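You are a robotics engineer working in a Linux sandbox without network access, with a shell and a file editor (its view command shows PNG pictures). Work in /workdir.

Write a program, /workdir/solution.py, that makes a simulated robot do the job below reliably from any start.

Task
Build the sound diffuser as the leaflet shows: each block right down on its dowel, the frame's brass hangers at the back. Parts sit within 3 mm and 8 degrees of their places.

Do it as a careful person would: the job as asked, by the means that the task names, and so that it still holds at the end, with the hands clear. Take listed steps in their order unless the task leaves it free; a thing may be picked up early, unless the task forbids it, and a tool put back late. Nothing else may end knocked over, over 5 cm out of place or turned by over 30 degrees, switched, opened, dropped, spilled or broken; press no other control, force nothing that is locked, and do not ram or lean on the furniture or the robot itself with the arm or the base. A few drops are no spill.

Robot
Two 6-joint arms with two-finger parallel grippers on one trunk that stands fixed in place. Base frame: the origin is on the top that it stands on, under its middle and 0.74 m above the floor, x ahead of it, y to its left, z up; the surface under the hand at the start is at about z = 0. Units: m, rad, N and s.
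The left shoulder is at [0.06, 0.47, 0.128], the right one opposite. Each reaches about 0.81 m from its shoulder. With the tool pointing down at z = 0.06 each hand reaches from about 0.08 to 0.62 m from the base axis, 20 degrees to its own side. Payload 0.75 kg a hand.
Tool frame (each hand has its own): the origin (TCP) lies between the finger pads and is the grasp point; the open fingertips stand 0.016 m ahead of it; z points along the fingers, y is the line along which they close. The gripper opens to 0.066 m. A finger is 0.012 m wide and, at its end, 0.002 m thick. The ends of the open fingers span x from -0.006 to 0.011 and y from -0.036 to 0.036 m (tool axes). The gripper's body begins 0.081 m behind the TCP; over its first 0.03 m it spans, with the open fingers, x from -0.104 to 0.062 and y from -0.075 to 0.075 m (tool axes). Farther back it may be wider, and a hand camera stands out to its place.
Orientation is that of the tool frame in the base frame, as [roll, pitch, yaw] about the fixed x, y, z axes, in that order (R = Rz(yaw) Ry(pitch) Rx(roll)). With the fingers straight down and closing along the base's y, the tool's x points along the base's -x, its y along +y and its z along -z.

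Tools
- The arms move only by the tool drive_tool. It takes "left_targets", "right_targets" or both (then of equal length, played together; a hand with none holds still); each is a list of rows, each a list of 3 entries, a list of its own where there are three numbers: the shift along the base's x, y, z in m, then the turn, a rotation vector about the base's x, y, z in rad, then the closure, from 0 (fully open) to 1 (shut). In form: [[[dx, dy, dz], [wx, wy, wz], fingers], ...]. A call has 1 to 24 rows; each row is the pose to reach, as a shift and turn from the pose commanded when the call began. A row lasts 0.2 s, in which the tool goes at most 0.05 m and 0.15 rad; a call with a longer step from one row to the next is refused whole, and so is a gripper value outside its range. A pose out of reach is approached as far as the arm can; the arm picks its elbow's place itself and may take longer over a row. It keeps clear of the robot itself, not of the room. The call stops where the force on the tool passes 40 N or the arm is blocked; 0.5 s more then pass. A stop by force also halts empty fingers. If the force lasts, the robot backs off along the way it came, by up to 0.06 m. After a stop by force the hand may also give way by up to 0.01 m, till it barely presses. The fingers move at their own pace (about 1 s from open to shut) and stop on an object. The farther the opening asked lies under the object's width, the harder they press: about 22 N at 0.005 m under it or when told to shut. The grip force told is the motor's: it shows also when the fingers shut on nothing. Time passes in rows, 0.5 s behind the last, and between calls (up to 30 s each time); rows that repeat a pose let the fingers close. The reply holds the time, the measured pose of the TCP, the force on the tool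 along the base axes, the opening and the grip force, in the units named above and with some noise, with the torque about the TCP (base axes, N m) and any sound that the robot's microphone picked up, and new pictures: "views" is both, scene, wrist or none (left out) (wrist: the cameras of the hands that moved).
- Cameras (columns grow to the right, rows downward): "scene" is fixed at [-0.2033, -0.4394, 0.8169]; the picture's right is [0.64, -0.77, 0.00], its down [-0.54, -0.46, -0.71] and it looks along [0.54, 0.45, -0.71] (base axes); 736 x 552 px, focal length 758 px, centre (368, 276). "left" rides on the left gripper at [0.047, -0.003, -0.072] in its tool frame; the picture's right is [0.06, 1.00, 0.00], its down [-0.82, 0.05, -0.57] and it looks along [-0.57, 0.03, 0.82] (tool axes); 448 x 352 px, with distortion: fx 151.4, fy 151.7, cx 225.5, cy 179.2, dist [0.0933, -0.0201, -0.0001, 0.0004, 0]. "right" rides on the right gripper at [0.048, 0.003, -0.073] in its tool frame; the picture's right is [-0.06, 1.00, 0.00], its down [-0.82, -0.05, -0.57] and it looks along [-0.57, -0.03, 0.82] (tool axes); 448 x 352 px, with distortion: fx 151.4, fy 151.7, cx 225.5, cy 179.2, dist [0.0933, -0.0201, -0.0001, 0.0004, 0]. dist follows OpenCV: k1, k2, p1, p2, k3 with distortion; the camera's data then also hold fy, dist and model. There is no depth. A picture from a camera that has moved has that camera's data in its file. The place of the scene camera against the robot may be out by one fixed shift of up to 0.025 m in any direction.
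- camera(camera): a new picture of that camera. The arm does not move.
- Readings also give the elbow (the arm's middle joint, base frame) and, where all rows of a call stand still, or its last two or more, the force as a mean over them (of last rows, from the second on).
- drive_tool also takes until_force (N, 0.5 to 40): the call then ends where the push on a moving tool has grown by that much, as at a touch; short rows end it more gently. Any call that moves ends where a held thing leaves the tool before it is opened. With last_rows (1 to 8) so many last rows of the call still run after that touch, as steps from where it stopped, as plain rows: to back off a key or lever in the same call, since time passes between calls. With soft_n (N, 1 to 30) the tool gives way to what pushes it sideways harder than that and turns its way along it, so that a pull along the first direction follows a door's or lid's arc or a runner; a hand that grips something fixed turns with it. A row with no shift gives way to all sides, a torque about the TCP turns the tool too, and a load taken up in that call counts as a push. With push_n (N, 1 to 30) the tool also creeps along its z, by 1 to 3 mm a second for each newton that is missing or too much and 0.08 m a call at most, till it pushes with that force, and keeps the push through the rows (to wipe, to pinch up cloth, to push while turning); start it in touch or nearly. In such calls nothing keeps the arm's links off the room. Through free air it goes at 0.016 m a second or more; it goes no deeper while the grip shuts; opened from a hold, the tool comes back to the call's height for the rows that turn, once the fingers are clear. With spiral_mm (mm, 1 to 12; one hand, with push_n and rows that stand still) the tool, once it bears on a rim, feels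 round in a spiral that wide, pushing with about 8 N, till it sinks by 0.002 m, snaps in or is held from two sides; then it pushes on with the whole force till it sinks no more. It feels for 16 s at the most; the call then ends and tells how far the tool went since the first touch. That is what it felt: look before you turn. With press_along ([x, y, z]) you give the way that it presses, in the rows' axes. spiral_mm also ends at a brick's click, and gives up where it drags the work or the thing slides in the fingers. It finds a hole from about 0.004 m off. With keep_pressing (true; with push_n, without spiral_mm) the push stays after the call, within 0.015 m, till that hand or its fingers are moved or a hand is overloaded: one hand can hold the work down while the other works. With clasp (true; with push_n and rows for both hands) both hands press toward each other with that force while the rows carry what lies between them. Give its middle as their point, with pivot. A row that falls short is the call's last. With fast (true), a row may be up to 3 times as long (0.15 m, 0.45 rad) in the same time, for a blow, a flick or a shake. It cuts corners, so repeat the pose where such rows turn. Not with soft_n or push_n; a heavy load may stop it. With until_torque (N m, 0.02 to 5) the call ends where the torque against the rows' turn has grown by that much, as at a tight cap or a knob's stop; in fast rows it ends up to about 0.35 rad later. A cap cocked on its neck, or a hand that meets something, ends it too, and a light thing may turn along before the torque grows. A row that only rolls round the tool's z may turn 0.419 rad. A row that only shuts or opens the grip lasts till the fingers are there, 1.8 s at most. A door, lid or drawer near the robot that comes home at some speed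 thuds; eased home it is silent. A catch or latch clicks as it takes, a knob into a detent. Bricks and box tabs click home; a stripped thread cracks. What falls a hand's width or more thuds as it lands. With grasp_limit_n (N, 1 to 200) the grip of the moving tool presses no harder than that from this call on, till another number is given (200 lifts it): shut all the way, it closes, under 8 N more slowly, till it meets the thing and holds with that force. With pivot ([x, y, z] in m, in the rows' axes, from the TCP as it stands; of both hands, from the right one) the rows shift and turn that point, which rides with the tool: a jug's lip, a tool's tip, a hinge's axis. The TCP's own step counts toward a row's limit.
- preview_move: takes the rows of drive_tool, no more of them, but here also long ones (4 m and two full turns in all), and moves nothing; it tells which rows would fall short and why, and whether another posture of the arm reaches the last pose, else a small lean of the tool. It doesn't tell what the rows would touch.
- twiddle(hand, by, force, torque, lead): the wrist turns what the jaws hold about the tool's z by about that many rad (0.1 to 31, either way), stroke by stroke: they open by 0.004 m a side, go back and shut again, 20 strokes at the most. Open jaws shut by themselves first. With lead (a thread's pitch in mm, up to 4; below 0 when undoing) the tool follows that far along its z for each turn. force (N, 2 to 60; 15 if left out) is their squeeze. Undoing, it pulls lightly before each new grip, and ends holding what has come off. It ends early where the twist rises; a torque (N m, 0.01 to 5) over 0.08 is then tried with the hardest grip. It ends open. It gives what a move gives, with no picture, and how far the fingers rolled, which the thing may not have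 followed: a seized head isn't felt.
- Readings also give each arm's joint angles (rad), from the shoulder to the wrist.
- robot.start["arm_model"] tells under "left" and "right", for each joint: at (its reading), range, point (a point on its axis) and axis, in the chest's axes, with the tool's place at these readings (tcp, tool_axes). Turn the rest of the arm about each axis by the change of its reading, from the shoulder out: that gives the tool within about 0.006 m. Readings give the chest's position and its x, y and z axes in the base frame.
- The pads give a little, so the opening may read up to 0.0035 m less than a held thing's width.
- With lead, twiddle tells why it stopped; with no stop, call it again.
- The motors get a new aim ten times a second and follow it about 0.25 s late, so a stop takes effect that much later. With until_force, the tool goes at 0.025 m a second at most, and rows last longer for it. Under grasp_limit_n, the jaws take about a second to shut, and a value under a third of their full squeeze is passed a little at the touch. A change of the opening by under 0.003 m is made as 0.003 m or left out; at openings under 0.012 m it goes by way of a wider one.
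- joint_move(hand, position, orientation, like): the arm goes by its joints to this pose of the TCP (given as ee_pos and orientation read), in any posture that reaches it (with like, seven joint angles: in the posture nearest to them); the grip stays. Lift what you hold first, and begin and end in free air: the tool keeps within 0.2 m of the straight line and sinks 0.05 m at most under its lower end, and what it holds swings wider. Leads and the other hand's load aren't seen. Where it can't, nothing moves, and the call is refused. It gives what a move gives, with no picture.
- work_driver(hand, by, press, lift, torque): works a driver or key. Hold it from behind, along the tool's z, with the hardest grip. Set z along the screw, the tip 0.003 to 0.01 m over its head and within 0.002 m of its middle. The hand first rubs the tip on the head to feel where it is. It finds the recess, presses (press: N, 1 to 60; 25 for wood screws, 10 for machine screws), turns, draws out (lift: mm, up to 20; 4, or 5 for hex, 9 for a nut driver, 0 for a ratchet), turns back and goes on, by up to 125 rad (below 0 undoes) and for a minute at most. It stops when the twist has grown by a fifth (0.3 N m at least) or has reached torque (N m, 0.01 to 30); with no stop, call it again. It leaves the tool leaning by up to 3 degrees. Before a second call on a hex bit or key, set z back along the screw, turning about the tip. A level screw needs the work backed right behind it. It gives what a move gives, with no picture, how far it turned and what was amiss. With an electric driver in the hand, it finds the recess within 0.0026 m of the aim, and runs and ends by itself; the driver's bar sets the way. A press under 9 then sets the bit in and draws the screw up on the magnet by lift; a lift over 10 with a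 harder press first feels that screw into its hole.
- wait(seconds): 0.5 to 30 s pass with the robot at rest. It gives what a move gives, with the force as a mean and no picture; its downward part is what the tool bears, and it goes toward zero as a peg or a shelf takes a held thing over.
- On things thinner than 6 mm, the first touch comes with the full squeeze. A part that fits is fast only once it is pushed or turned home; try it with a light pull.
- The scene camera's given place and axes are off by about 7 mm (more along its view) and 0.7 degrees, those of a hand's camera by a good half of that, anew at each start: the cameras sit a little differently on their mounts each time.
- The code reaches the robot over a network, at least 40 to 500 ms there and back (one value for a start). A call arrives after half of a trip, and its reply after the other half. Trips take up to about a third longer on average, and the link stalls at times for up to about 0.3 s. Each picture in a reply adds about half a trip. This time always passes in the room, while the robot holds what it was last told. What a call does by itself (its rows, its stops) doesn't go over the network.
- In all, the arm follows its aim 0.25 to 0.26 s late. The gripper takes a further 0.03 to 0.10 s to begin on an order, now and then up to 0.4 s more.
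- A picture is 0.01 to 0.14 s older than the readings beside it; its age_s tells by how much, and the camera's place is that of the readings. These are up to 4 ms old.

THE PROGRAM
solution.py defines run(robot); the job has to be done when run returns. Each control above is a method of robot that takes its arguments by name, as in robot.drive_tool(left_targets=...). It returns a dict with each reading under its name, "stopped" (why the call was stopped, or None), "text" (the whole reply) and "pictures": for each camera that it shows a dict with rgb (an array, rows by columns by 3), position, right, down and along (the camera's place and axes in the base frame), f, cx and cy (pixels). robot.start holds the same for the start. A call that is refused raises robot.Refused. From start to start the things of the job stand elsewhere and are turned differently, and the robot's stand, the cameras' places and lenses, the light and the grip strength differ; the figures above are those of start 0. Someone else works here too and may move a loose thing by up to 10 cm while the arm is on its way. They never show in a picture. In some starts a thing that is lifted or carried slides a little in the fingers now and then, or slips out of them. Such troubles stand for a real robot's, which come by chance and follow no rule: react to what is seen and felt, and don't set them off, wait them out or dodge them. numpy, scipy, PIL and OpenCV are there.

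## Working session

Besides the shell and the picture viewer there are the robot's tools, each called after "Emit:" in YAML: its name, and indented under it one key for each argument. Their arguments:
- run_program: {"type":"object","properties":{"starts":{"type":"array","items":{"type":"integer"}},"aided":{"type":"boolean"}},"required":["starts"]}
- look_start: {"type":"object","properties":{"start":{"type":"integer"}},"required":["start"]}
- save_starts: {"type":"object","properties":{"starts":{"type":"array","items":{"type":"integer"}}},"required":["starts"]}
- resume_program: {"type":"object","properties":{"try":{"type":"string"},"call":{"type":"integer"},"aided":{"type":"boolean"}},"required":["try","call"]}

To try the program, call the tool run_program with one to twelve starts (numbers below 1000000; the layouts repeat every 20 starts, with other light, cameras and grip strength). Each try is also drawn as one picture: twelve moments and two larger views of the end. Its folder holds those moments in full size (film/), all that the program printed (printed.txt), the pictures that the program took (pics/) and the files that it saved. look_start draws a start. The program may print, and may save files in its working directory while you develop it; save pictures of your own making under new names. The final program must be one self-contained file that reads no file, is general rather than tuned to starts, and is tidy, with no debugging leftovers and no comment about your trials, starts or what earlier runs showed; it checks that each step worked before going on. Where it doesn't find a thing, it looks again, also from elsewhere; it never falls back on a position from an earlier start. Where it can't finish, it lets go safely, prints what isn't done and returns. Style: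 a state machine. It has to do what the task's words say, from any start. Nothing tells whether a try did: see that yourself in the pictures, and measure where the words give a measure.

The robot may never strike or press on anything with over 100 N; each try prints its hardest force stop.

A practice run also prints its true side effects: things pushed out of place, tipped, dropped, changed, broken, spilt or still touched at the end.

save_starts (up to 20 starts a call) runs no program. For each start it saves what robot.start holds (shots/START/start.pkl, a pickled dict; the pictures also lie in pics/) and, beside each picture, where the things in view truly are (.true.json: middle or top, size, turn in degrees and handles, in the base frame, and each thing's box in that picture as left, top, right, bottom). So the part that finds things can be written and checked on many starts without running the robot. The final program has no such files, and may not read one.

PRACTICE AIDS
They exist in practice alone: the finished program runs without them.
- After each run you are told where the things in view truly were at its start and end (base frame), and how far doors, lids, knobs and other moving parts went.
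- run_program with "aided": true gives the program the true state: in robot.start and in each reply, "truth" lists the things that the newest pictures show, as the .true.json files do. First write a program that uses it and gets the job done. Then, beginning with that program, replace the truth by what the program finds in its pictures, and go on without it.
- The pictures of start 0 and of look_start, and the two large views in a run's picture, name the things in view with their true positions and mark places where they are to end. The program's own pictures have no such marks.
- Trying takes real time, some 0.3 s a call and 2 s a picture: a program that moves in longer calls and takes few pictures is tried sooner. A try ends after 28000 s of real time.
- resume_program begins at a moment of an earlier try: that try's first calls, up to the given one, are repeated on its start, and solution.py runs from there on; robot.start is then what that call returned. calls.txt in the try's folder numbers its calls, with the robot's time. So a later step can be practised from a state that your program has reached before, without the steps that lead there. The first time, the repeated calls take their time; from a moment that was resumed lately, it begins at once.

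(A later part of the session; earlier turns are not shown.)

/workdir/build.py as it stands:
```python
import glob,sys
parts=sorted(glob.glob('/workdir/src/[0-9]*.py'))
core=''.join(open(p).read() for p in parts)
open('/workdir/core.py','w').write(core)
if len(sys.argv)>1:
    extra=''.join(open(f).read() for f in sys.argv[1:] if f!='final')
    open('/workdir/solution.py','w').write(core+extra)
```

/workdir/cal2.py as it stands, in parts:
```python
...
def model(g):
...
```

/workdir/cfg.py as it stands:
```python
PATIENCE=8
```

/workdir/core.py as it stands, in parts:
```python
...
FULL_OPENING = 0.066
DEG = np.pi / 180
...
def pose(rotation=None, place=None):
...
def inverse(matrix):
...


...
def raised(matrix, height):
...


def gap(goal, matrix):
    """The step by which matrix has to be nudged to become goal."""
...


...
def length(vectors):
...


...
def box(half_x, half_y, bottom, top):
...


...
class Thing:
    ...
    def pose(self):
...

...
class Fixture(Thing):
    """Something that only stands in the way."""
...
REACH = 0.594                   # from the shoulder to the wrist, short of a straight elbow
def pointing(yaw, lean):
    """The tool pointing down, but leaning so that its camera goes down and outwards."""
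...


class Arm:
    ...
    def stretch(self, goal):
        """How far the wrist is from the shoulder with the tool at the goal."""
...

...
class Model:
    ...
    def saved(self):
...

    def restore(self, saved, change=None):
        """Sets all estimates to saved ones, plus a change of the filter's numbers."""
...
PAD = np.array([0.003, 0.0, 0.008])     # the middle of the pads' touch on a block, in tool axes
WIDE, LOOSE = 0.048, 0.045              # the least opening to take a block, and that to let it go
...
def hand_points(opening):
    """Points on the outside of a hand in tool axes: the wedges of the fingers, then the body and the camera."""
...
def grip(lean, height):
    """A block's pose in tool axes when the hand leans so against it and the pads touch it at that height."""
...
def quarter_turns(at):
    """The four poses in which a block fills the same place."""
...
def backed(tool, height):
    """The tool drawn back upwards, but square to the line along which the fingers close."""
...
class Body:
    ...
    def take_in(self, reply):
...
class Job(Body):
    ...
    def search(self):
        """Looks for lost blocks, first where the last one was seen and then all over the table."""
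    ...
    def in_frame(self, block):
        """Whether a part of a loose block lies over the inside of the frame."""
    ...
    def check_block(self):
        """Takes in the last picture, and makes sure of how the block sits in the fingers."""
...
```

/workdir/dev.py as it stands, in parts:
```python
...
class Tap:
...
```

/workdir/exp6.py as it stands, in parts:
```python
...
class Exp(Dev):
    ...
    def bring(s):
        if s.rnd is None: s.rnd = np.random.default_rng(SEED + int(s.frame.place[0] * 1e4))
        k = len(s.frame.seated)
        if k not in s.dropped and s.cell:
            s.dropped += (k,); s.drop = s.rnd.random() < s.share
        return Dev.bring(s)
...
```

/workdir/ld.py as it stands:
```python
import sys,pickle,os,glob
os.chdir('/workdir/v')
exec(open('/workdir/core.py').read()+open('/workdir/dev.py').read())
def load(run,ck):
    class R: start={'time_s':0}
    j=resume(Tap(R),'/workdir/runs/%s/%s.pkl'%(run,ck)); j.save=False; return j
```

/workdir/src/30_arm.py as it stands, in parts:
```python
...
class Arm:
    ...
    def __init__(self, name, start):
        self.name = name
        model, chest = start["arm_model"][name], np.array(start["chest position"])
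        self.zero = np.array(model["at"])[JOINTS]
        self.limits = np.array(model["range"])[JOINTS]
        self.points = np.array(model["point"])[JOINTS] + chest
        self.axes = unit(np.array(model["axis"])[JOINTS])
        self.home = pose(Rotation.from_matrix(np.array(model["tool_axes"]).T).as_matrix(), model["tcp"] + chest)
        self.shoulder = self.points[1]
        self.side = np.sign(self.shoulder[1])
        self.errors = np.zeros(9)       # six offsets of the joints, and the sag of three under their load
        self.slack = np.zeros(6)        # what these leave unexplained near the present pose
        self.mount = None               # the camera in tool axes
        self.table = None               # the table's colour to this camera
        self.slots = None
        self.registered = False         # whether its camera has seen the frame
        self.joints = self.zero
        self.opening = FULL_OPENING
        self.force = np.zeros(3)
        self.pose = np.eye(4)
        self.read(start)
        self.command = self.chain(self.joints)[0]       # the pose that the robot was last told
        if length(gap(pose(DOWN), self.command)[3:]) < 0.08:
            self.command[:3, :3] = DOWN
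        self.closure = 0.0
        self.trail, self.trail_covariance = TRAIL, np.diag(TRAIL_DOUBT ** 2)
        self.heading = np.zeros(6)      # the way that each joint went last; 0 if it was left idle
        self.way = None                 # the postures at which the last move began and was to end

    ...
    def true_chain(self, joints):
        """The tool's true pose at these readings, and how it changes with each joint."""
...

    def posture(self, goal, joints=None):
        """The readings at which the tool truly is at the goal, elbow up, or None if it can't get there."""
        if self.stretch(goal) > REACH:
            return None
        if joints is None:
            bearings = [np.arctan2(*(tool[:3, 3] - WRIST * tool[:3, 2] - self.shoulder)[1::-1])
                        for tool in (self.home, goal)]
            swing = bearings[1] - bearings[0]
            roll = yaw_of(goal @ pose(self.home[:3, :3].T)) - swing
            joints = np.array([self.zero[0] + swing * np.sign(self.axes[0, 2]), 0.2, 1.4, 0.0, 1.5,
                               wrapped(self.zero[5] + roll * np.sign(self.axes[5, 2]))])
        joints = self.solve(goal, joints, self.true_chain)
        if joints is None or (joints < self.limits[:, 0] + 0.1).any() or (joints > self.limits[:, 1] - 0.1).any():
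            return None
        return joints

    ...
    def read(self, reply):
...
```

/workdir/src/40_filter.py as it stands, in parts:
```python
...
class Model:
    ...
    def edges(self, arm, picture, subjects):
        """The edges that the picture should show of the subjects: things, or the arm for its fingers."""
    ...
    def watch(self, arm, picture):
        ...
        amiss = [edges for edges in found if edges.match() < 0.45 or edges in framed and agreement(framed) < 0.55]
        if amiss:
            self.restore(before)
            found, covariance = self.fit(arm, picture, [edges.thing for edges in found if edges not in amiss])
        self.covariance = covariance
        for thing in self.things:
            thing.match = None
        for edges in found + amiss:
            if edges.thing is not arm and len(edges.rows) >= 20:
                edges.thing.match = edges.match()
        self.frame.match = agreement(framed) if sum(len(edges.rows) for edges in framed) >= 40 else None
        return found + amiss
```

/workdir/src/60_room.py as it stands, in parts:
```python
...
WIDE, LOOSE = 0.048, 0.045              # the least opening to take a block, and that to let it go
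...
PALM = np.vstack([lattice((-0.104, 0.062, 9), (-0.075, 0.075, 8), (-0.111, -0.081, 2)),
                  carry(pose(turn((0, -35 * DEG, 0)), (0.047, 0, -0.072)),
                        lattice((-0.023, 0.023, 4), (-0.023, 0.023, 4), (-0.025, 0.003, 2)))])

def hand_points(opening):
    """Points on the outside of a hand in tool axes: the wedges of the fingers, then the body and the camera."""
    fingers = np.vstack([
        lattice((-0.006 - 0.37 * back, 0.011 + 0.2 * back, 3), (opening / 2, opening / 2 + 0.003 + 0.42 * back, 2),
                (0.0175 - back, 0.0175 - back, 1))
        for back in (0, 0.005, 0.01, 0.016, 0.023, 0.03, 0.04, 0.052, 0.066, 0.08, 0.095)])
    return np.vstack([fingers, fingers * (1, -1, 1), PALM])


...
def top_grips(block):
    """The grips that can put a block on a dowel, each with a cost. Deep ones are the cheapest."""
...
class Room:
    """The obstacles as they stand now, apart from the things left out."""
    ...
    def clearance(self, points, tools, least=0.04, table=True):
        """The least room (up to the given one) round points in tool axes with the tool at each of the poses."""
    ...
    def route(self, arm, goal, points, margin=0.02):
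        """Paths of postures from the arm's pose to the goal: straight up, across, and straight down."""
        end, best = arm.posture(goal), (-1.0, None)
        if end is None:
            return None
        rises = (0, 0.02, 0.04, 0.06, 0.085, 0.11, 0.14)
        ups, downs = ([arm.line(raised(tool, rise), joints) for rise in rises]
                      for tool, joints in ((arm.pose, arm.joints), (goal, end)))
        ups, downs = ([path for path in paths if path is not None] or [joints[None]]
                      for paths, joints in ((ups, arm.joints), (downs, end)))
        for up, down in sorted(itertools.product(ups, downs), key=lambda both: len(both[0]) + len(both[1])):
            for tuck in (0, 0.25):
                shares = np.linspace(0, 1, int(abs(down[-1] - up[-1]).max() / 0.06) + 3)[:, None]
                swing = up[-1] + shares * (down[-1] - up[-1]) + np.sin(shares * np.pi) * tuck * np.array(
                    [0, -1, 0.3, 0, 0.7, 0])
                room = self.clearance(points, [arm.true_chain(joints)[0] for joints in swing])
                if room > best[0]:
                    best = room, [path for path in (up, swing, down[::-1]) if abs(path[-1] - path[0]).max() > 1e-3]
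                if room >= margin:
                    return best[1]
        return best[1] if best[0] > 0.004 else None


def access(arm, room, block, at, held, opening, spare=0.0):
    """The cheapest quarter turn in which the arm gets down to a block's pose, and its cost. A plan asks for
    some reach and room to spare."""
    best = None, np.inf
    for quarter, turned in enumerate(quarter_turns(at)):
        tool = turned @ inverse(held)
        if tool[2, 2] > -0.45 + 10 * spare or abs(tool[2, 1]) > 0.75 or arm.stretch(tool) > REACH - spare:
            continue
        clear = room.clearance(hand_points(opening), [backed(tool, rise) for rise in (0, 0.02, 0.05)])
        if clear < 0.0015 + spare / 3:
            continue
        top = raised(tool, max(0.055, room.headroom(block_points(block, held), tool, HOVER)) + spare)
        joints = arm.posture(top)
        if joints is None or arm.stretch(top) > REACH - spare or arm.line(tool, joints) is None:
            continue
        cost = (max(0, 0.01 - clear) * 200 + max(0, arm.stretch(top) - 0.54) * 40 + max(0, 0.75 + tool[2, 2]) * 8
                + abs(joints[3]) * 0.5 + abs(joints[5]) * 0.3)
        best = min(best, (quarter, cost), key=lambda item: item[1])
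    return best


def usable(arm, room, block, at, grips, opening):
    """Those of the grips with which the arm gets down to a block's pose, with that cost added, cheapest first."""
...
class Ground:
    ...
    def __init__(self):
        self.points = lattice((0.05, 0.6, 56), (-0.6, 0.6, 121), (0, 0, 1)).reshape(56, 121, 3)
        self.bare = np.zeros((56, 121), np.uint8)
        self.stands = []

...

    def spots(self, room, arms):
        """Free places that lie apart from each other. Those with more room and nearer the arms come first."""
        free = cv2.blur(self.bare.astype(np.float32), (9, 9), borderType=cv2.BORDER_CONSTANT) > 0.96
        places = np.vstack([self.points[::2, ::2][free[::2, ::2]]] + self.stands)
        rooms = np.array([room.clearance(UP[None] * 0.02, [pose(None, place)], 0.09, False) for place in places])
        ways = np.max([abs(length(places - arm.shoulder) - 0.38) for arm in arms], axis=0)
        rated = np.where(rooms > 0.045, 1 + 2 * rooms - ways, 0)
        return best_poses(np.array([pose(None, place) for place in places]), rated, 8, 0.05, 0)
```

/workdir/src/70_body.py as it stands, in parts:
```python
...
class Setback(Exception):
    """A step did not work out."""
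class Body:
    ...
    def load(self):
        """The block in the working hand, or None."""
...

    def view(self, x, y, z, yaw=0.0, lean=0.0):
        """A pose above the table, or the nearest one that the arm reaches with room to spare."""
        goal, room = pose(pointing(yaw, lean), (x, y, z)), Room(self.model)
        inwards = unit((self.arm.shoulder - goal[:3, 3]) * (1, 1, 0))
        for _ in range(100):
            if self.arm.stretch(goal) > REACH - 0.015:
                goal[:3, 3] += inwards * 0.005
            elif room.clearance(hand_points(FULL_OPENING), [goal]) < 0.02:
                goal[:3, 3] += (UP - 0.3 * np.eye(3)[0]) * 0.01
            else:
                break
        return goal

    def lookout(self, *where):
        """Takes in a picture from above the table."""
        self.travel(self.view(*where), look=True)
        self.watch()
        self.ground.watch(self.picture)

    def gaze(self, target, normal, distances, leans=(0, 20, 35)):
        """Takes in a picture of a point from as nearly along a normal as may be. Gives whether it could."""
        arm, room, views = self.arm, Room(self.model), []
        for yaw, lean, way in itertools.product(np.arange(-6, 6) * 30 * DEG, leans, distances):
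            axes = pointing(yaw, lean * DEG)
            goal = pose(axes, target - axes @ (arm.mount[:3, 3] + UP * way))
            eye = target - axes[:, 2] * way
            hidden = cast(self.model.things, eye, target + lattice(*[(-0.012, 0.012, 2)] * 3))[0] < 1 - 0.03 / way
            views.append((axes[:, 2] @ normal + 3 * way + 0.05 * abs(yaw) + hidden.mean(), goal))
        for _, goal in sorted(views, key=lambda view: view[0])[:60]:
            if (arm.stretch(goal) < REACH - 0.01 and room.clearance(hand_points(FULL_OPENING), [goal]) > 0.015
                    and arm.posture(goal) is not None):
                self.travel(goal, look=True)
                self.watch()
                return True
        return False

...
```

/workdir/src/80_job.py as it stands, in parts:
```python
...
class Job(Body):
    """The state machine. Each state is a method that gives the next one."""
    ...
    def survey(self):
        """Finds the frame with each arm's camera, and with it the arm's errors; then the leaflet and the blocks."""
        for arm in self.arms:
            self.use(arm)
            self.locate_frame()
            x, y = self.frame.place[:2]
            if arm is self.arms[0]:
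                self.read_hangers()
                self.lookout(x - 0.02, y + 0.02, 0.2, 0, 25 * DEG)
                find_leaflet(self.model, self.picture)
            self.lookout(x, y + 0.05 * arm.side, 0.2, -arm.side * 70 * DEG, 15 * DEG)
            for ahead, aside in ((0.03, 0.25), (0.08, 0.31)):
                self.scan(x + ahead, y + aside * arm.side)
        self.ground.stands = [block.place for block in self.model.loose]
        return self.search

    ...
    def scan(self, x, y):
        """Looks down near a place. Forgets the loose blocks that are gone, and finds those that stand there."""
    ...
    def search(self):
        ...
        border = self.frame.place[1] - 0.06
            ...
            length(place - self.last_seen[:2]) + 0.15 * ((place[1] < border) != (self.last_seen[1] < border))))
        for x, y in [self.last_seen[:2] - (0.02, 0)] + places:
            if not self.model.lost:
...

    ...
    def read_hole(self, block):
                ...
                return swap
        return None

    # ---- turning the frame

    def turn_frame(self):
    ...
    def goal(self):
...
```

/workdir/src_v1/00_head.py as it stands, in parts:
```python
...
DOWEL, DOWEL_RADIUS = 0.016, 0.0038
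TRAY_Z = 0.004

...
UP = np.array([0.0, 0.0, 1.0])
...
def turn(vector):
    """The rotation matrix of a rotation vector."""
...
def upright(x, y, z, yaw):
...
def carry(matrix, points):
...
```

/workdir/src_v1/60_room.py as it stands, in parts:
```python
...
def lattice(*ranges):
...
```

View /workdir/v/a.png

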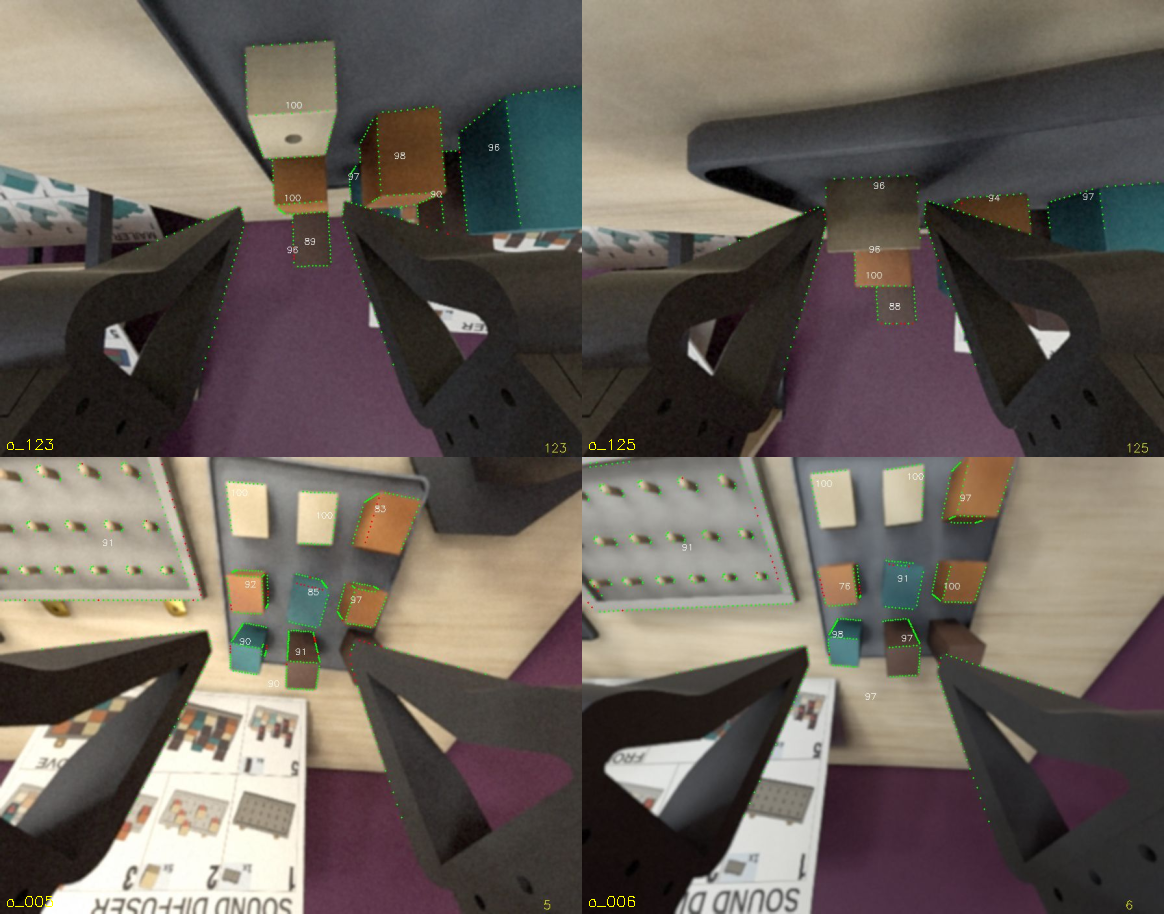

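```bash
cd /workdir; cat > ed.py <<'E'
def sub(path, old, new, count=1):
    path='/workdir/src/'+path if path[0].isdigit() else path
    t=open(path).read()
    assert old in t, (path, old[:60])
    open(path,'w').write(t.replace(old,new,count))
def cut(path,a,b,new):
    path='/workdir/src/'+path if path[0].isdigit() else path
    t=open(path).read(); i=t.index(a); j=t.index(b,i) if b else len(t)
    open(path,'w').write(t[:i]+new+t[j:])
E
python3 - <<'E'
from ed import *
sub('40_filter.py','len(edges.rows) >= 20:','len(edges.rows) >= 12:')
sub('30_arm.py','''        self.errors = np.zeros(9)''','''        self.bound = abs(self.shoulder[1]) + 0.06       # how far out to its side the elbow may go
        self.errors = np.zeros(9)''')
sub('30_arm.py','''    def posture(self''','''    def elbow_out(self, joints):
        """How far out to the arm's side its elbow is."""
        rotation = turn(self.axes[0] * (joints - self.zero)[0]) @ turn(self.axes[1] * (joints - self.zero)[1])
        return (self.shoulder + rotation @ (self.points[2] - self.shoulder))[1] * self.side

    def posture(self''')
sub('30_arm.py','''        if joints is None:
            bearings''','''        bound = self.bound if joints is None else max(self.bound, self.elbow_out(joints))
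        if joints is None:
            bearings''')
sub('30_arm.py','''            return None
        return joints

    def line''','''            return None
        return joints if self.elbow_out(joints) <= bound else None

    def line''')
sub('60_room.py','''                room = self.clearance(points, [arm.true_chain(joints)[0] for joints in swing])
''','''                if max(map(arm.elbow_out, swing)) > max(arm.bound, arm.elbow_out(swing[0])) + 0.01:
                    continue
                room = self.clearance(points, [arm.true_chain(joints)[0] for joints in swing])
''')
sub('60_room.py','''(-0.025, 0.003, 2)))])''','''(-0.025, 0.003, 2))),
                  lattice((-0.04, 0.04, 3), (-0.04, 0.04, 3), (-0.24, -0.15, 3))])''')
sub('60_room.py','then the body and the camera','then the body, the camera and the wrist')
sub('60_room.py','''        if clear < 0.0015 + spare / 3:''','''        lowest = carry(tool, PALM)[:, 2].min()
        if clear < 0.0015 + spare / 3 or lowest < TRAY_RIM + spare / 3:''')
sub('60_room.py','''max(0, 0.75 + tool[2, 2]) * 8
                + abs(joints[3]) * 0.5 + abs(joints[5]) * 0.3)''','''max(0, 0.75 + tool[2, 2]) * 8
                + max(0, 0.03 - lowest) * 80 + abs(joints[3]) * 0.5 + abs(joints[5]) * 0.3)''')
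sub('00_head.py','TRAY_Z = 0.004','TRAY_Z, TRAY_RIM = 0.004, 0.012')
sub('60_room.py','''lattice((0.05, 0.6, 56), (-0.6, 0.6, 121), (0, 0, 1)).reshape(56, 121, 3)
        self.bare = np.zeros((56, 121), np.uint8)''','''lattice((0.05, 0.6, 56), (-0.8, 0.8, 161), (0, 0, 1)).reshape(56, 161, 3)
        self.bare = np.zeros((56, 161), np.uint8)''')
sub('60_room.py','''    def spots(self''','''    def extent(self, side):
        """How far the table has been seen to go to one side."""
        return (self.points[0, self.bare.sum(0) >= 5, 1] * side).max(initial=0)

    def spots(self''')
sub('80_job.py','''                self.scan(x + ahead, y + aside * arm.side)
''','''                self.scan(x + ahead, y + aside * arm.side)
            self.keep_over_table()
''')
sub('70_body.py','''    def view(self''','''    def keep_over_table(self):
        """Keeps the working arm from going out past the end of the table, where a wall may be."""
        arm = self.arm
        end = max(self.ground.extent(arm.side), arm.bound + 0.08)
        arm.bound = end - 0.08
        self.model.fixtures.append(Fixture(upright(0.2, (end + 0.04) * arm.side, 0, 0), box(0.5, 0.05, 0, 0.6)))

    def view(self''')
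sub('70_body.py','''                goal[:3, 3] += (UP - 0.3 * np.eye(3)[0]) * 0.01
''','''                goal[:3, 3] += np.array([-0.003, -0.003 * self.arm.side, 0.007])
            elif self.arm.posture(goal) is None:
                goal[0, 3] += 0.01
''')
sub('80_job.py','''        for x, y in [self.last_seen[:2] - (0.02, 0)] + places:''','''        first = self.last_seen[:2] - (turn(UP * 2.4 * self.fruitless) @ (0.02, 0, 0))[:2]
        for x, y in [first] + places:''')
E
sed -i 's/s.rnd = np.random.default_rng(SEED + /s.rnd = np.random.default_rng(SEED + 1 + /' exp6.py; python3 build.py dev.py exp6.py cfg.py; python3 - <<'E'
exec(open('/workdir/ld.py').read())
calls=pickle.load(open('/workdir/runs/017_start6/calls.pkl','rb'))
tap=Tap(None,calls[:16]); job=Job(tap); job.survey(); print([a.bound for a in job.arms],len(job.model.lost))
a=job.arms[0]; print(a.elbow_out(np.array([1.227, -0.635, 2.065, -0.028, 1.71, 1.255])))
job.arm=a
for x,y in ((.116,.315),(.1,.45),(.14,.47),(.14,.33),(.05,.1)): print(job.view(x,y,.24)[:3,3]*1e3)
job.use=lambda a: setattr(job,'arm',a)
for b in job.model.loose: print(b.kind,(b.place*1e3).round(),[len(usable(a,Room(job.model,b),b,b.pose,top_grips(b),WIDE)) for a in job.arms],end='; ')
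E
```

```text
[np.float64(0.5599999999999999), np.float64(0.5400000000000001)] 1
0.5924062936624359
[176. 315. 240.]
[110. 450. 240.]
[140. 470. 240.]
[180. 330. 240.]
[  8.27  68.   338.  ]
3 [298. 282.   4.] [15, 0]; 1 [158. 354.   4.] [5, 0]; 2 [295. 211.   4.] [15, 0]; 0 [156. 285.   4.] [10, 0]; 3 [ 297. -341.    5.] [0, 15]; 1 [226. 212.   4.] [13, 0]; 0 [155. 215.   4.] [10, 0]; 2 [227. 281.   4.] [15, 0]; 3 [ 309. -201.    5.] [0, 15]; 1 [231. 352.   4.] [15, 0]; 0 [ 155. -342.    6.] [0, 4]; 2 [ 228. -202.    5.] [0, 15]; 1 [ 225. -274.    5.] [0, 15]; 0 [ 158. -272.    5.] [0, 10]; 2 [ 298. -273.    6.] [0, 13]; 1 [ 226. -343.    6.] [0, 6]; 0 [ 157. -203.    6.] [0, 10]; 
```

```bash
cd /workdir; python3 - <<'E'
from ed import *
cut('70_body.py','    def view(self','    def lookout','''    def free_at(self, goal, room):
        """Whether the open hand can be at a pose with reach and room to spare."""
        return (self.arm.stretch(goal) < REACH - 0.012 and room.clearance(hand_points(FULL_OPENING), [goal]) > 0.018
                and self.arm.posture(goal) is not None)

    def view(self, x, y, z, yaw=0.0, lean=0.0):
        """A pose above the table, or the nearest one at which the hand is free."""
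        room, shifts = Room(self.model), lattice((-0.21, 0.21, 29), (-0.21, 0.21, 29), (0, 0.09, 4))
        for shift in shifts[length(shifts).argsort()]:
            goal = pose(pointing(yaw, lean), shift + (x, y, z))
            if self.free_at(goal, room):
                return goal
        raise Setback("the %s arm gets no view of a place" % self.arm.name)

''')
sub('70_body.py','''            if (arm.stretch(goal) < REACH - 0.01 and room.clearance(hand_points(FULL_OPENING), [goal]) > 0.015
                    and arm.posture(goal) is not None):''','''            if self.free_at(goal, room):''')
E
python3 build.py dev.py exp6.py cfg.py
```

```text
(no output)
```

Emit:
run_program:
  starts: [6,4]
  aided: true

```text
start 6: the program ran to its end; ended at 1054 s after 334 calls; force stops 0; side effects: none; picture: runs/018_start6/film.png
truly, at the start (base frame, m): diffuser frame middle [0.201, 0.015, 0.016], turned -84.0 degrees; extra long block middle [0.294, 0.369, 0.057], turned 80.0 degrees; extra long block middle [0.312, -0.198, 0.057], turned 57.0 degrees; extra long block middle [0.301, 0.283, 0.057], turned -89.0 degrees; long block middle [0.302, -0.27, 0.044], turned -95.0 degrees; long block middle [0.297, 0.212, 0.044], turned -97.0 degrees; extra long block middle [0.301, -0.338, 0.057], turned -92.0 degrees; medium block middle [0.234, 0.353, 0.032], turned -95.0 degrees; long block middle [0.231, -0.199, 0.044], turned -93.0 degrees; long block middle [0.23, 0.283, 0.044], turned -98.0 degrees; medium block middle [0.229, -0.272, 0.032], turned -95.0 degrees; medium block middle [0.228, 0.213, 0.032], turned -88.0 degrees; medium block middle [0.23, -0.34, 0.032], turned -87.0 degrees; medium block middle [0.161, 0.355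, 0.032], turned -96.0 degrees; short block middle [0.161, -0.2, 0.019], turned -91.0 degrees; short block middle [0.159, 0.287, 0.019], turned -88.0 degrees
truly, at the end (base frame, m): diffuser frame middle [0.201, 0.015, 0.016], turned -84.0 degrees; extra long block middle [0.294, 0.369, 0.057], turned 80.0 degrees; extra long block middle [0.312, -0.198, 0.057], turned 57.0 degrees; extra long block middle [0.301, 0.283, 0.057], turned -89.0 degrees; long block middle [0.302, -0.27, 0.044], turned -95.0 degrees; long block middle [0.297, 0.212, 0.044], turned -97.0 degrees; extra long block middle [0.301, -0.338, 0.057], turned -92.0 degrees; medium block middle [0.222, 0.075, 0.043], turned 96.0 degrees; long block middle [0.231, -0.2, 0.044], turned -93.0 degrees; long block middle [0.23, 0.283, 0.044], turned -98.0 degrees; medium block middle [0.333, 0.003, 0.019], turned -180.0 degrees; medium block middle [0.14, 0.106, 0.043], turned -174.0 degrees; medium block middle [0.238, -0.08, 0.043], turned 6.0 degrees; medium block middle [0.155, -0.049, 0.043], turned -172.0 degrees; short block middle [0.195, -0.045, 0.03], turned 7.0 degrees; short block middle [0.148, 0.028, 0.03], turned 6.0 degrees
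Setback: dropped
Setback: dropped
Setback: dropped
Setback: dropped
Setback: dropped
Setback: dropped
Setback: the block is not where it was
Setback: dropped
Setback: dropped
Setback: the hand has no room at the goal
Setback: the hand has no room at the goal
Setback: the hand has no room at the goal
Setback: dropped
Not done: 1 of the medium blocks.
Not done: 4 of the long blocks.
Not done: 4 of the extra long blocks.
The diffuser has not passed the last look.
seated 9 calls 334

start 4: the program ran to its end; ended at 957 s after 357 calls; force stops 0; side effects: none; picture: runs/018_start4/film.png
truly, at the start (base frame, m): diffuser frame middle [0.316, 0.09, 0.016], turned -89.0 degrees; extra long block middle [0.386, 0.456, 0.057], turned -84.0 degrees; extra long block middle [0.399, -0.101, 0.057], turned -95.0 degrees; extra long block middle [0.391, 0.387, 0.057], turned -82.0 degrees; long block middle [0.402, -0.17, 0.044], turned -95.0 degrees; long block middle [0.396, 0.316, 0.044], turned -90.0 degrees; extra long block middle [0.401, -0.238, 0.057], turned -92.0 degrees; medium block middle [0.316, 0.449, 0.032], turned -88.0 degrees; long block middle [0.331, -0.1, 0.044], turned -93.0 degrees; long block middle [0.32, 0.378, 0.044], turned -91.0 degrees; medium block middle [0.329, -0.172, 0.032], turned -95.0 degrees; medium block middle [0.327, 0.309, 0.032], turned -81.0 degrees; medium block middle [0.33, -0.24, 0.032], turned -87.0 degrees; medium block middle [0.243, 0.441, 0.032], turned -89.0 degrees; short block middle [0.261, -0.1, 0.019], turned -91.0 degrees; short block middle [0.25, 0.373, 0.019], turned -81.0 degrees
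truly, at the end (base frame, m): diffuser frame middle [0.316, 0.089, 0.016], turned -89.0 degrees; extra long block middle [0.386, 0.456, 0.057], turned -84.0 degrees; extra long block middle [0.399, -0.101, 0.057], turned -95.0 degrees; extra long block middle [0.391, 0.387, 0.057], turned -82.0 degrees; long block middle [0.3, 0.148, 0.072], turned 148.0 degrees; long block middle [0.396, 0.316, 0.044], turned -90.0 degrees; extra long block middle [0.401, -0.238, 0.057], turned -92.0 degrees; medium block middle [0.342, 0.148, 0.043], turned -178.0 degrees; long block middle [0.304, -0.008, 0.055], turned -89.0 degrees; medium block middle [0.265, 0.03, 0.043], turned 93.0 degrees; medium block middle [0.303, 0.07, 0.043], turned -179.0 degrees; medium block middle [0.344, -0.008, 0.043], turned 1.0 degrees; medium block middle [0.262, 0.187, 0.043], turned -88.0 degrees; short block middle [0.343, 0.07, 0.03], turned 1.0 degrees; short block middle [0.302, 0.187, 0.03], turned -179.0 degrees; short block middle [0.265, -0.009, 0.03], turned 0.0 degrees
Setback: dropped
Setback: dropped
Setback: dropped
Setback: dropped
Setback: dropped
Setback: dropped
Setback: dropped
Setback: dropped
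Setback: dropped
Setback: no arm gets at the long block
Setback: no arm gets at the long block
Setback: no arm gets at the long block
Setback: no arm gets at the long block
Not done: 3 of the long blocks.
Not done: 4 of the extra long blocks.
The diffuser has not passed the last look.
seated 11 calls 357
```

```bash
cd /workdir; python3 brief.py 018_start6 018_start4
```

```text
runs/018_start6
  c24 t80 R S [ 157 -203 5] -> (1, 4) l8 d195 DROP S 4 16 [ 157 -180 142] !!bring dropped n 8 F 6.6 m 100
  c48 t137 R S [ 157 -273 5] -> (0, 3) l0 d195 DROP S 2 12 [ 189 -174 168] !!bring dropped n 7 F 7.1 m 99
  c71 t190 L S [154 214 4] -> (1, 0) l15 d195 DROP S 2 15 [149 221 110] !!bring dropped n 9 F 6.3 m 98
  c93 t244 L S [155 284 4] -> (2, 2) l15 d160 DROP S 22 27 [141 42 99] !!bring dropped ex S [ 193 -118 48] ex S [149 -89 70] n 11 F 7.9 m 89
  c121 t333 L M [157 353 4] -> (2, 0) l30 d270 DROP M 24 39 [113 243 154] !!bring dropped ex M [ 85 278 20] FOUND [ 88 276 25] axis [ 0.97 -0.08 0.24] n 11 F 6.9 m 54
  c149 t417 L M [230 351 4] -> (0, 1) l8 d270 DROP M 4 15 [216 259 208] !!bring dropped n 7 F 6.7 m 90
  c159 t447 L M [218 328 4] -> (0, 1) l15 d270 !!approach block is not where it was n 5 F 7.1 m 2
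  c179 t506 R M [ 224 -275 4] -> (0, 5) l8 d270 DROP M 8 12 [234 -84 116] !!bring dropped ex M [ 223 -218 29] ex M [ 208 -225 30] ex L [ 263 -212 126] ex M [ 257 -184 102] ex M [ 261 -203 38] ex M [ 209 -176 26] ex L [ 230 -206 41] ex M [ 251 -175 17] ex L [ 241 -204 28] FOUND [ 227 -203 44] axis [-0 0 1] ex M [ 169 -232 25] FOUND [ 169 -232 24] axis [-0.21 -0.98 0 ] n 31 F 7.5 m 99
  c225 t680 L M [ 62 279 18] -> [330 0 0] l40 d347 n 10 F 5.5 m 90
  c239 t728 R M [330 -1 0] -> (2, 4) l15 d160 DROP M 4 10 [169 -64 161] !!bring dropped n 10 F 8.5 m 95
  c265 t803 R M [ 175 -205 23] -> [ 350 -127 19] l80 d278 n 8 F 12.8 m 98
  c277 t864 R M [ 349 -127 20] -> [330 100 0] l60 d288 !!bring hand has no room at goal !!bring hand has no room at goal !!bring hand has no room at goal stow let_go ex M [203 -21 71] FOUND [200 -19 64] axis [ 0.99 -0.11 -0 ] n 13 F 8.9 m 85
  c295 t930 R M [173 -16 64] -> [330 60 0] l50 d439 n 11 F 4.7 m 83
  c308 t968 L M [332 59 0] -> (1, 3) l15 d195 DROP M 5 10 [190 -1 157] !!bring dropped ex M [327 77 16] FOUND [327 75 19] axis [1 0.01 0.01] n 12 F 7.5 m 37
  c322 t1011 L M [299 75 18] -> [330 -28 19] l80 d216 n 8 F 5.2 m 86
  seats 9 worst [0.7, 0.6, 0.7, 0.6, 0.6, 0.4] Fmax 17.7 min* [2, 37, 54] == finish call 333 t 1049 real 1483 cpu 242
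runs/018_start4
  c17 t55 R S [ 260 -241 5] -> (2, 5) l15 d160 DROP S 14 15 [269 -7 87] !!bring dropped ex S [271 -69 30] ex S [271 -68 38] FOUND [270 -68 40] axis [0.05 0.84 0.54] n 13 F 7.5 m 88
  c60 t169 L S [262 303 4] -> (2, 2) l15 d195 DROP S 3 10 [265 169 121] !!bring dropped n 8 F 5.7 m 91
  c81 t215 R S [269 -81 31] -> [150 0 0] l40 d237 n 10 F 9.0 m 74
  c93 t246 R S [150 0 0] -> (1, 4) l15 d195 DROP S 3 10 [261 1 150] !!bring dropped n 8 F 7.6 m 65
  c117 t299 R S [ 263 -102 5] -> (0, 3) l22 d160 DROP S 5 16 [288 -43 176] !!bring dropped n 7 F 8.8 m 90
  c139 t348 R M [ 331 -174 4] -> (0, 5) l15 d270 DROP M 16 18 [346 -10 117] !!bring dropped ex M [463 -0 17] FOUND [462 -1 18] axis [ 1 -0.05 0.01] n 11 F 7.5 m 91
  c188 t468 L M [322 448 4] -> (0, 1) l15 d270 DROP M 4 20 [315 414 160] !!bring dropped n 8 F 5.7 m 87
  c211 t524 L M [332 307 4] -> (1, 3) l15 d160 DROP M 4 18 [298 238 178] !!bring dropped n 7 F 5.6 m 95
  c242 t592 L M [435 -1 18] -> [150 28 19] l110 d397 n 9 F 8.6 m 94
  c253 t627 R M [150 27 19] -> [150 0 0] l50 d289 n 10 F 7.6 m 96
  c266 t663 R M [150 0 0] -> (2, 4) l15 d195 DROP M 2 7 [257 27 143] !!bring dropped ex M [161 38 26] FOUND [160 40 19] axis [0.25 0.97 0 ] n 11 F 6.7 m 89
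  c279 t699 L M [153 13 19] -> [150 -40 0] l40 d197 n 9 F 6.1 m 82
  c323 t806 R L [ 404 -173 3] -> (2, 3) l15 d160 DROP L 15 16 [266 72 175] !!bring dropped ex L [303 149 68] FOUND [304 146 71] axis [-0.2 -0.93 -0.3 ] n 11 F 9.0 m 87
  c336 t854 !!choose no arm gets at long block ex L [304 162 112] FOUND [304 146 71] axis [-0.2 -0.93 -0.3 ] n 5 F 5.5 m 92
  c342 t884 !!choose no arm gets at long block ex L [304 145 69] FOUND [304 146 71] axis [-0.2 -0.93 -0.3 ] n 5 F 5.2 m 90
  c348 t914 !!choose no arm gets at long block ex L [305 145 68] FOUND [304 146 71] axis [-0.2 -0.93 -0.3 ] n 5 F 5.4 m 91
  c354 t945 !!choose no arm gets at long block n 2 F 3.2 m 0
  seats 11 worst [1.2, 0.8, 0.8, 1.0, 0.7, 0.5] Fmax 16.2 min* [59, 65, 71] == finish call 356 t 953 real 1375 cpu 198
```

```bash
cd /workdir; ls runs/018_start6/ck_2[6-9]* runs/018_start4/ck_33*; cat > s3.py <<'E'
exec(open('/workdir/ld.py').read())
j=load('018_start4','ck_336_choose'); b=[b for b in j.model.loose if j.in_frame(b)][0]; room=Room(j.model,b)
print(b.pose[:3,:3].round(2))
res=[]
for lean in range(-180,180,10):
  for h in (0.01,0.02,0.04,0.06,0.07):
    for off in (0.004,0.009,0.013):
      held=pose(None,(0,0,off))@grip(lean,h)
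      for t in quarter_turns(b.pose):
        tool=t@inverse(held)
        if tool[2,2]<-.45 and abs(tool[2,1])<.75: res.append((room.clearance(hand_points(WIDE),[backed(tool,r) for r in (0,.02,.05)])*1e3,lean,h,off,tool[2,1],tool[2,2]))
for off in (0.004,0.009,0.013): print(np.array(sorted([r for r in res if r[3]==off])[::-1][:3]).round(3).tolist())
import glob
f=[f for f in sorted(glob.glob('/workdir/runs/018_start6/ck_2*bring*')) if int(f.split('ck_')[1][:3])>277][0]
j=load('018_start6',os.path.basename(f)[:-4]); b=j.block; room=Room(j.model)
print(gap(b.local,j.held)*[1e3,1e3,1e3,57,57,57], [f.place for f in j.model.fixtures[3:]])
for held in (j.held,b.local):
  for t in quarter_turns(j.spot):
    tool=t@inverse(held); print(round(tool[2,2],2),round(j.arm.stretch(tool),3),round(j.arm.stretch(raised(tool,.055)),3),round(room.clearance(hand_points(LOOSE),[tool])*1e3,1),round(carry(tool,PALM)[:,2].min()*1e3,1),j.arm.posture(tool) is not None)
print([s[:3,3]*1e3 for s in j.ground.spots(room,j.arms)])
E
python3 s3.py
```

```text
runs/018_start4/ck_332_search.pkl
runs/018_start4/ck_336_choose.pkl
runs/018_start4/ck_336_recover.pkl
runs/018_start4/ck_339_search.pkl
runs/018_start6/ck_265_choose.pkl
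runs/018_start6/ck_271_bring.pkl
runs/018_start6/ck_277_choose.pkl
runs/018_start6/ck_282_bring.pkl
runs/018_start6/ck_282_recover.pkl
runs/018_start6/ck_284_bring.pkl
runs/018_start6/ck_284_recover.pkl
runs/018_start6/ck_285_bring.pkl
runs/018_start6/ck_285_recover.pkl
runs/018_start6/ck_287_recover.pkl
runs/018_start6/ck_290_search.pkl
runs/018_start6/ck_295_choose.pkl
[[-0.57  0.79 -0.2 ]
 [ 0.36  0.02 -0.93]
 [-0.74 -0.61 -0.3 ]]
[[0.8, -90.0, 0.06, 0.004, -0.736, -0.607], [0.166, -120.0, 0.01, 0.004, 0.607, -0.787], [-0.037, 100.0, 0.06, 0.004, 0.736, -0.65]]
[[2.226, 150.0, 0.01, 0.009, -0.607, -0.627], [1.762, 100.0, 0.06, 0.009, 0.736, -0.65], [1.433, 140.0, 0.01, 0.009, -0.607, -0.702]]
[[4.802, 150.0, 0.01, 0.013, -0.607, -0.627], [3.375, 140.0, 0.01, 0.013, -0.607, -0.702], [2.991, -90.0, 0.06, 0.013, -0.736, -0.607]]
[ 0.18  0.13 -2.15 -0.2   1.41  0.05] [array([ 0.45,  0.02, -0.02]), array([0.2 , 0.68, 0.  ]), array([ 0.2 , -0.66,  0.  ])]
-0.5 0.577 0.581 -14.0 13.8 True
-0.5 0.473 0.478 6.0 13.8 True
-0.5 0.728 0.731 -48.5 13.8 False
-0.5 0.799 0.802 -14.9 13.8 False
-0.48 0.577 0.581 -12.0 10.0 True
-0.48 0.471 0.475 2.2 10.0 True
-0.48 0.728 0.731 -49.6 10.0 False
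-0.48 0.801 0.803 -14.5 10.0 False
[array([330.,  40.,   0.]), array([330., 100.,   0.]), array([ 350., -100.,    0.]), array([153.81, 214.29,   3.98]), array([ 155.79, -202.73,    5.09]), array([224.61, 210.63,   4.07]), array([ 155.87, -273.12,    6.41]), array([154.81, 284.41,   3.3 ])]
```

```bash
cd /workdir; cat > s4.py <<'E'
import re,glob,numpy as np
for f in sorted(glob.glob('/workdir/runs/01[0-9]*/log.txt')):
    st=''
    for l in open(f):
        if l.startswith('=='): st=l.split()[1]
        m=re.search(r'held \[([^\]]*)\]',l)
        if m and st!='grasp':
            v=np.array([float(x) for x in m.group(1).replace('|',' ').split()])
            s=re.search(r'\*([smlx]\d+)',l)
            if abs(v[:3]).max()>1.6 or abs(v[3:]).max()>1.6: print(f[14:25],st,l.split()[0],v,s and s.group(1))
E
python3 s4.py
cat > b1.py <<'E'
# bench: slides in the fingers
exec(open('/workdir/ld.py').read())
rng=np.random.default_rng(1); out=[]
for run in sys.argv[1:]:
    calls=pickle.load(open('/workdir/runs/%s/calls.pkl'%run,'rb'))
    for f in sorted(glob.glob('/workdir/runs/%s/ck_*_bring.pkl'%run)):
        n=int(f.split('ck_')[1][:3]); j=load(run,os.path.basename(f)[:-4]); j.__class__=Job
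        for a in j.arms: a.bound=1
        k=n+1
        while k<len(calls) and not calls[k][2].get('pictures') and k<n+3: k+=1
        if k>=len(calls) or not calls[k][2].get('pictures') or calls[k][2][j.arm.name+'_opening']<.03 or not j.cell: continue
        j.take_in(calls[k][2]); saved=j.model.saved(); b=j.block
        try: j.check_block()
        except Setback: continue
        ref=b.local; m0=b.match
        for t in range(3):
            j.model.restore(saved)
            d=np.array([rng.normal()*.003,0,-rng.uniform(0,.010),0,rng.normal()*6*DEG,0])*[(1,1,1,1,1,1),(0,0,1,0,0,0),(.5,0,.3,0,1.3,0)][t]
            b.local=pose(None,PAD+d[:3])@pose(turn(d[3:]))@pose(None,-PAD)@b.local
            try: j.check_block(); ok=True
            except Setback: ok=False
            e=gap(b.local,ref); e=np.r_[e[:3]*1e3,e[3:]/DEG]; out.append((ok,length(e[:3]),length(e[3:])))
            if not ok or length(e[:3])>1.5 or length(e[3:])>1.5: print(run[:3],n,'SMLX'[b.kind],ok,'d',(d[[0,2]]*1e3).round(),round(d[4]/DEG),'err',e[[0,2,4]].round(1),'%.2f %.2f'%(m0,b.match or 0))
o=np.array(out); print(len(o),'refused',(o[:,0]==0).sum(),'wrong',((o[:,0]==1)&((o[:,1]>1.5)|(o[:,2]>1.5))).sum(), 'cpu',time.process_time())
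E
python3 b1.py 014_start1 | tail -30
```

```text
010_start0/ insert 30 [-0.2 -0.1 -0.1  0.  -1.8  0.2] s87
013_start0/ insert 373 [-2.  -0.1  1.1  0.1 -1.2  0. ] x98
014_start1/ insert 45 [ 1.3 -0.  -1.  -0.   5.1  0.3] s88
014_start1/ insert 222 [ 1.6  0.4 -0.8 -0.4  1.7  0.4] l96
014_start1/ insert 263 [ 4.3 -0.5 -1.9  0.2  3.1 -0.5] x83
014_start1/ press 266 [ 2.  -0.2 -0.5  0.1  1.4 -0.3] x84
014_start1/ press 284 [ 1.7  0.4 -0.5 -0.2  1.2  0.3] x95
014_start3/ press 102 [ 1.1  0.1 -0.8 -0.3  2.   0.2] m85
014_start3/ press 168 [ 1.2 -0.1 -0.7  0.1  1.8  0.1] m95
014_start3/ insert 276 [ 2.1  0.4 -0.9 -0.2  1.5  0.3] x93
017_start6/ press 70 [-0.3  0.   0.  -0.1 -1.7 -0.1] s89
018_start4/ insert 39 [-0.4  0.1  0.1 -0.2 -2.2 -0.1] s87
018_start4/ insert 43 [ 1.   0.  -0.6 -0.1  2.7  0.1] s88
018_start4/ bring 132 [ 0.3  0.1  0.3 -0.   2.1 -0.1] s91
018_start4/ insert 169 [ 1.7  0.1 -0.9 -0.1  3.   0.4] m88
018_start6/ insert 43 [-0.2  0.   0.2 -0.1 -1.7  0.1] s89
014 81 S True d [ 0. -9.] 0 err [ 0.6 -4.2 -1.5] 0.92 0.66
014 210 L True d [ 0. -8.] 0 err [ 0.1 -4.5  1.2] 0.97 0.65
014 273 X False d [-3. -9.] -6 err [-11.1  -7.1  -5.7] 0.94 0.41
014 292 X True d [ 1. -1.] -8 err [-2.6  0.4 -1.7] 0.97 0.84
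014 325 X False d [-3. -4.] 10 err [12.8 -9.3  9.7] 0.79 0.25
54 refused 2 wrong 3 cpu 36.32495765
```

```bash
cd /workdir; ls; wc -l src/*; cat cfg.py; cat build.py; cat ed.py
```

```text
a2.py
a3.py
b1.py
brief.py
build.py
c1.py
cal0.py
cal1.py
cal2.py
cap.py
cfg.py
col0.py
core.py
dbg.py
dev.py
ed.py
exp1.py
exp2.py
exp3.py
exp4.py
exp5.py
exp6.py
f1.py
f2.py
f3.py
f4.py
fake.py
fing.pkl
init.pkl
ins.py
jl.py
k2.py
k3.py
kin0.py
kin1.py
lag.py
lag2.py
lag3.py
ld.py
lf.py
m2.py
mont.py
pics
poses.pkl
rp.py
runs
s1.py
s2.py
s3.py
s4.py
sheet.py
shots
solution.py
src
src_v1
start0
t1.py
t2.py
t3.py
t4.py
t5.py
t6.py
t7.py
v
zoom.py
   119 src/00_head.py
   176 src/10_things.py
   191 src/20_picture.py
   193 src/30_arm.py
   236 src/40_filter.py
   317 src/50_search.py
   210 src/60_room.py
   165 src/70_body.py
   483 src/80_job.py
  2090 total
PATIENCE=8
import glob,sys
parts=sorted(glob.glob('/workdir/src/[0-9]*.py'))
core=''.join(open(p).read() for p in parts)
open('/workdir/core.py','w').write(core)
if len(sys.argv)>1:
    extra=''.join(open(f).read() for f in sys.argv[1:] if f!='final')
    open('/workdir/solution.py','w').write(core+extra)
def sub(path, old, new, count=1):
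    path='/workdir/src/'+path if path[0].isdigit() else path
    t=open(path).read()
    assert old in t, (path, old[:60])
    open(path,'w').write(t.replace(old,new,count))
def cut(path,a,b,new):
    path='/workdir/src/'+path if path[0].isdigit() else path
    t=open(path).read(); i=t.index(a); j=t.index(b,i) if b else len(t)
    open(path,'w').write(t[:i]+new+t[j:])
```

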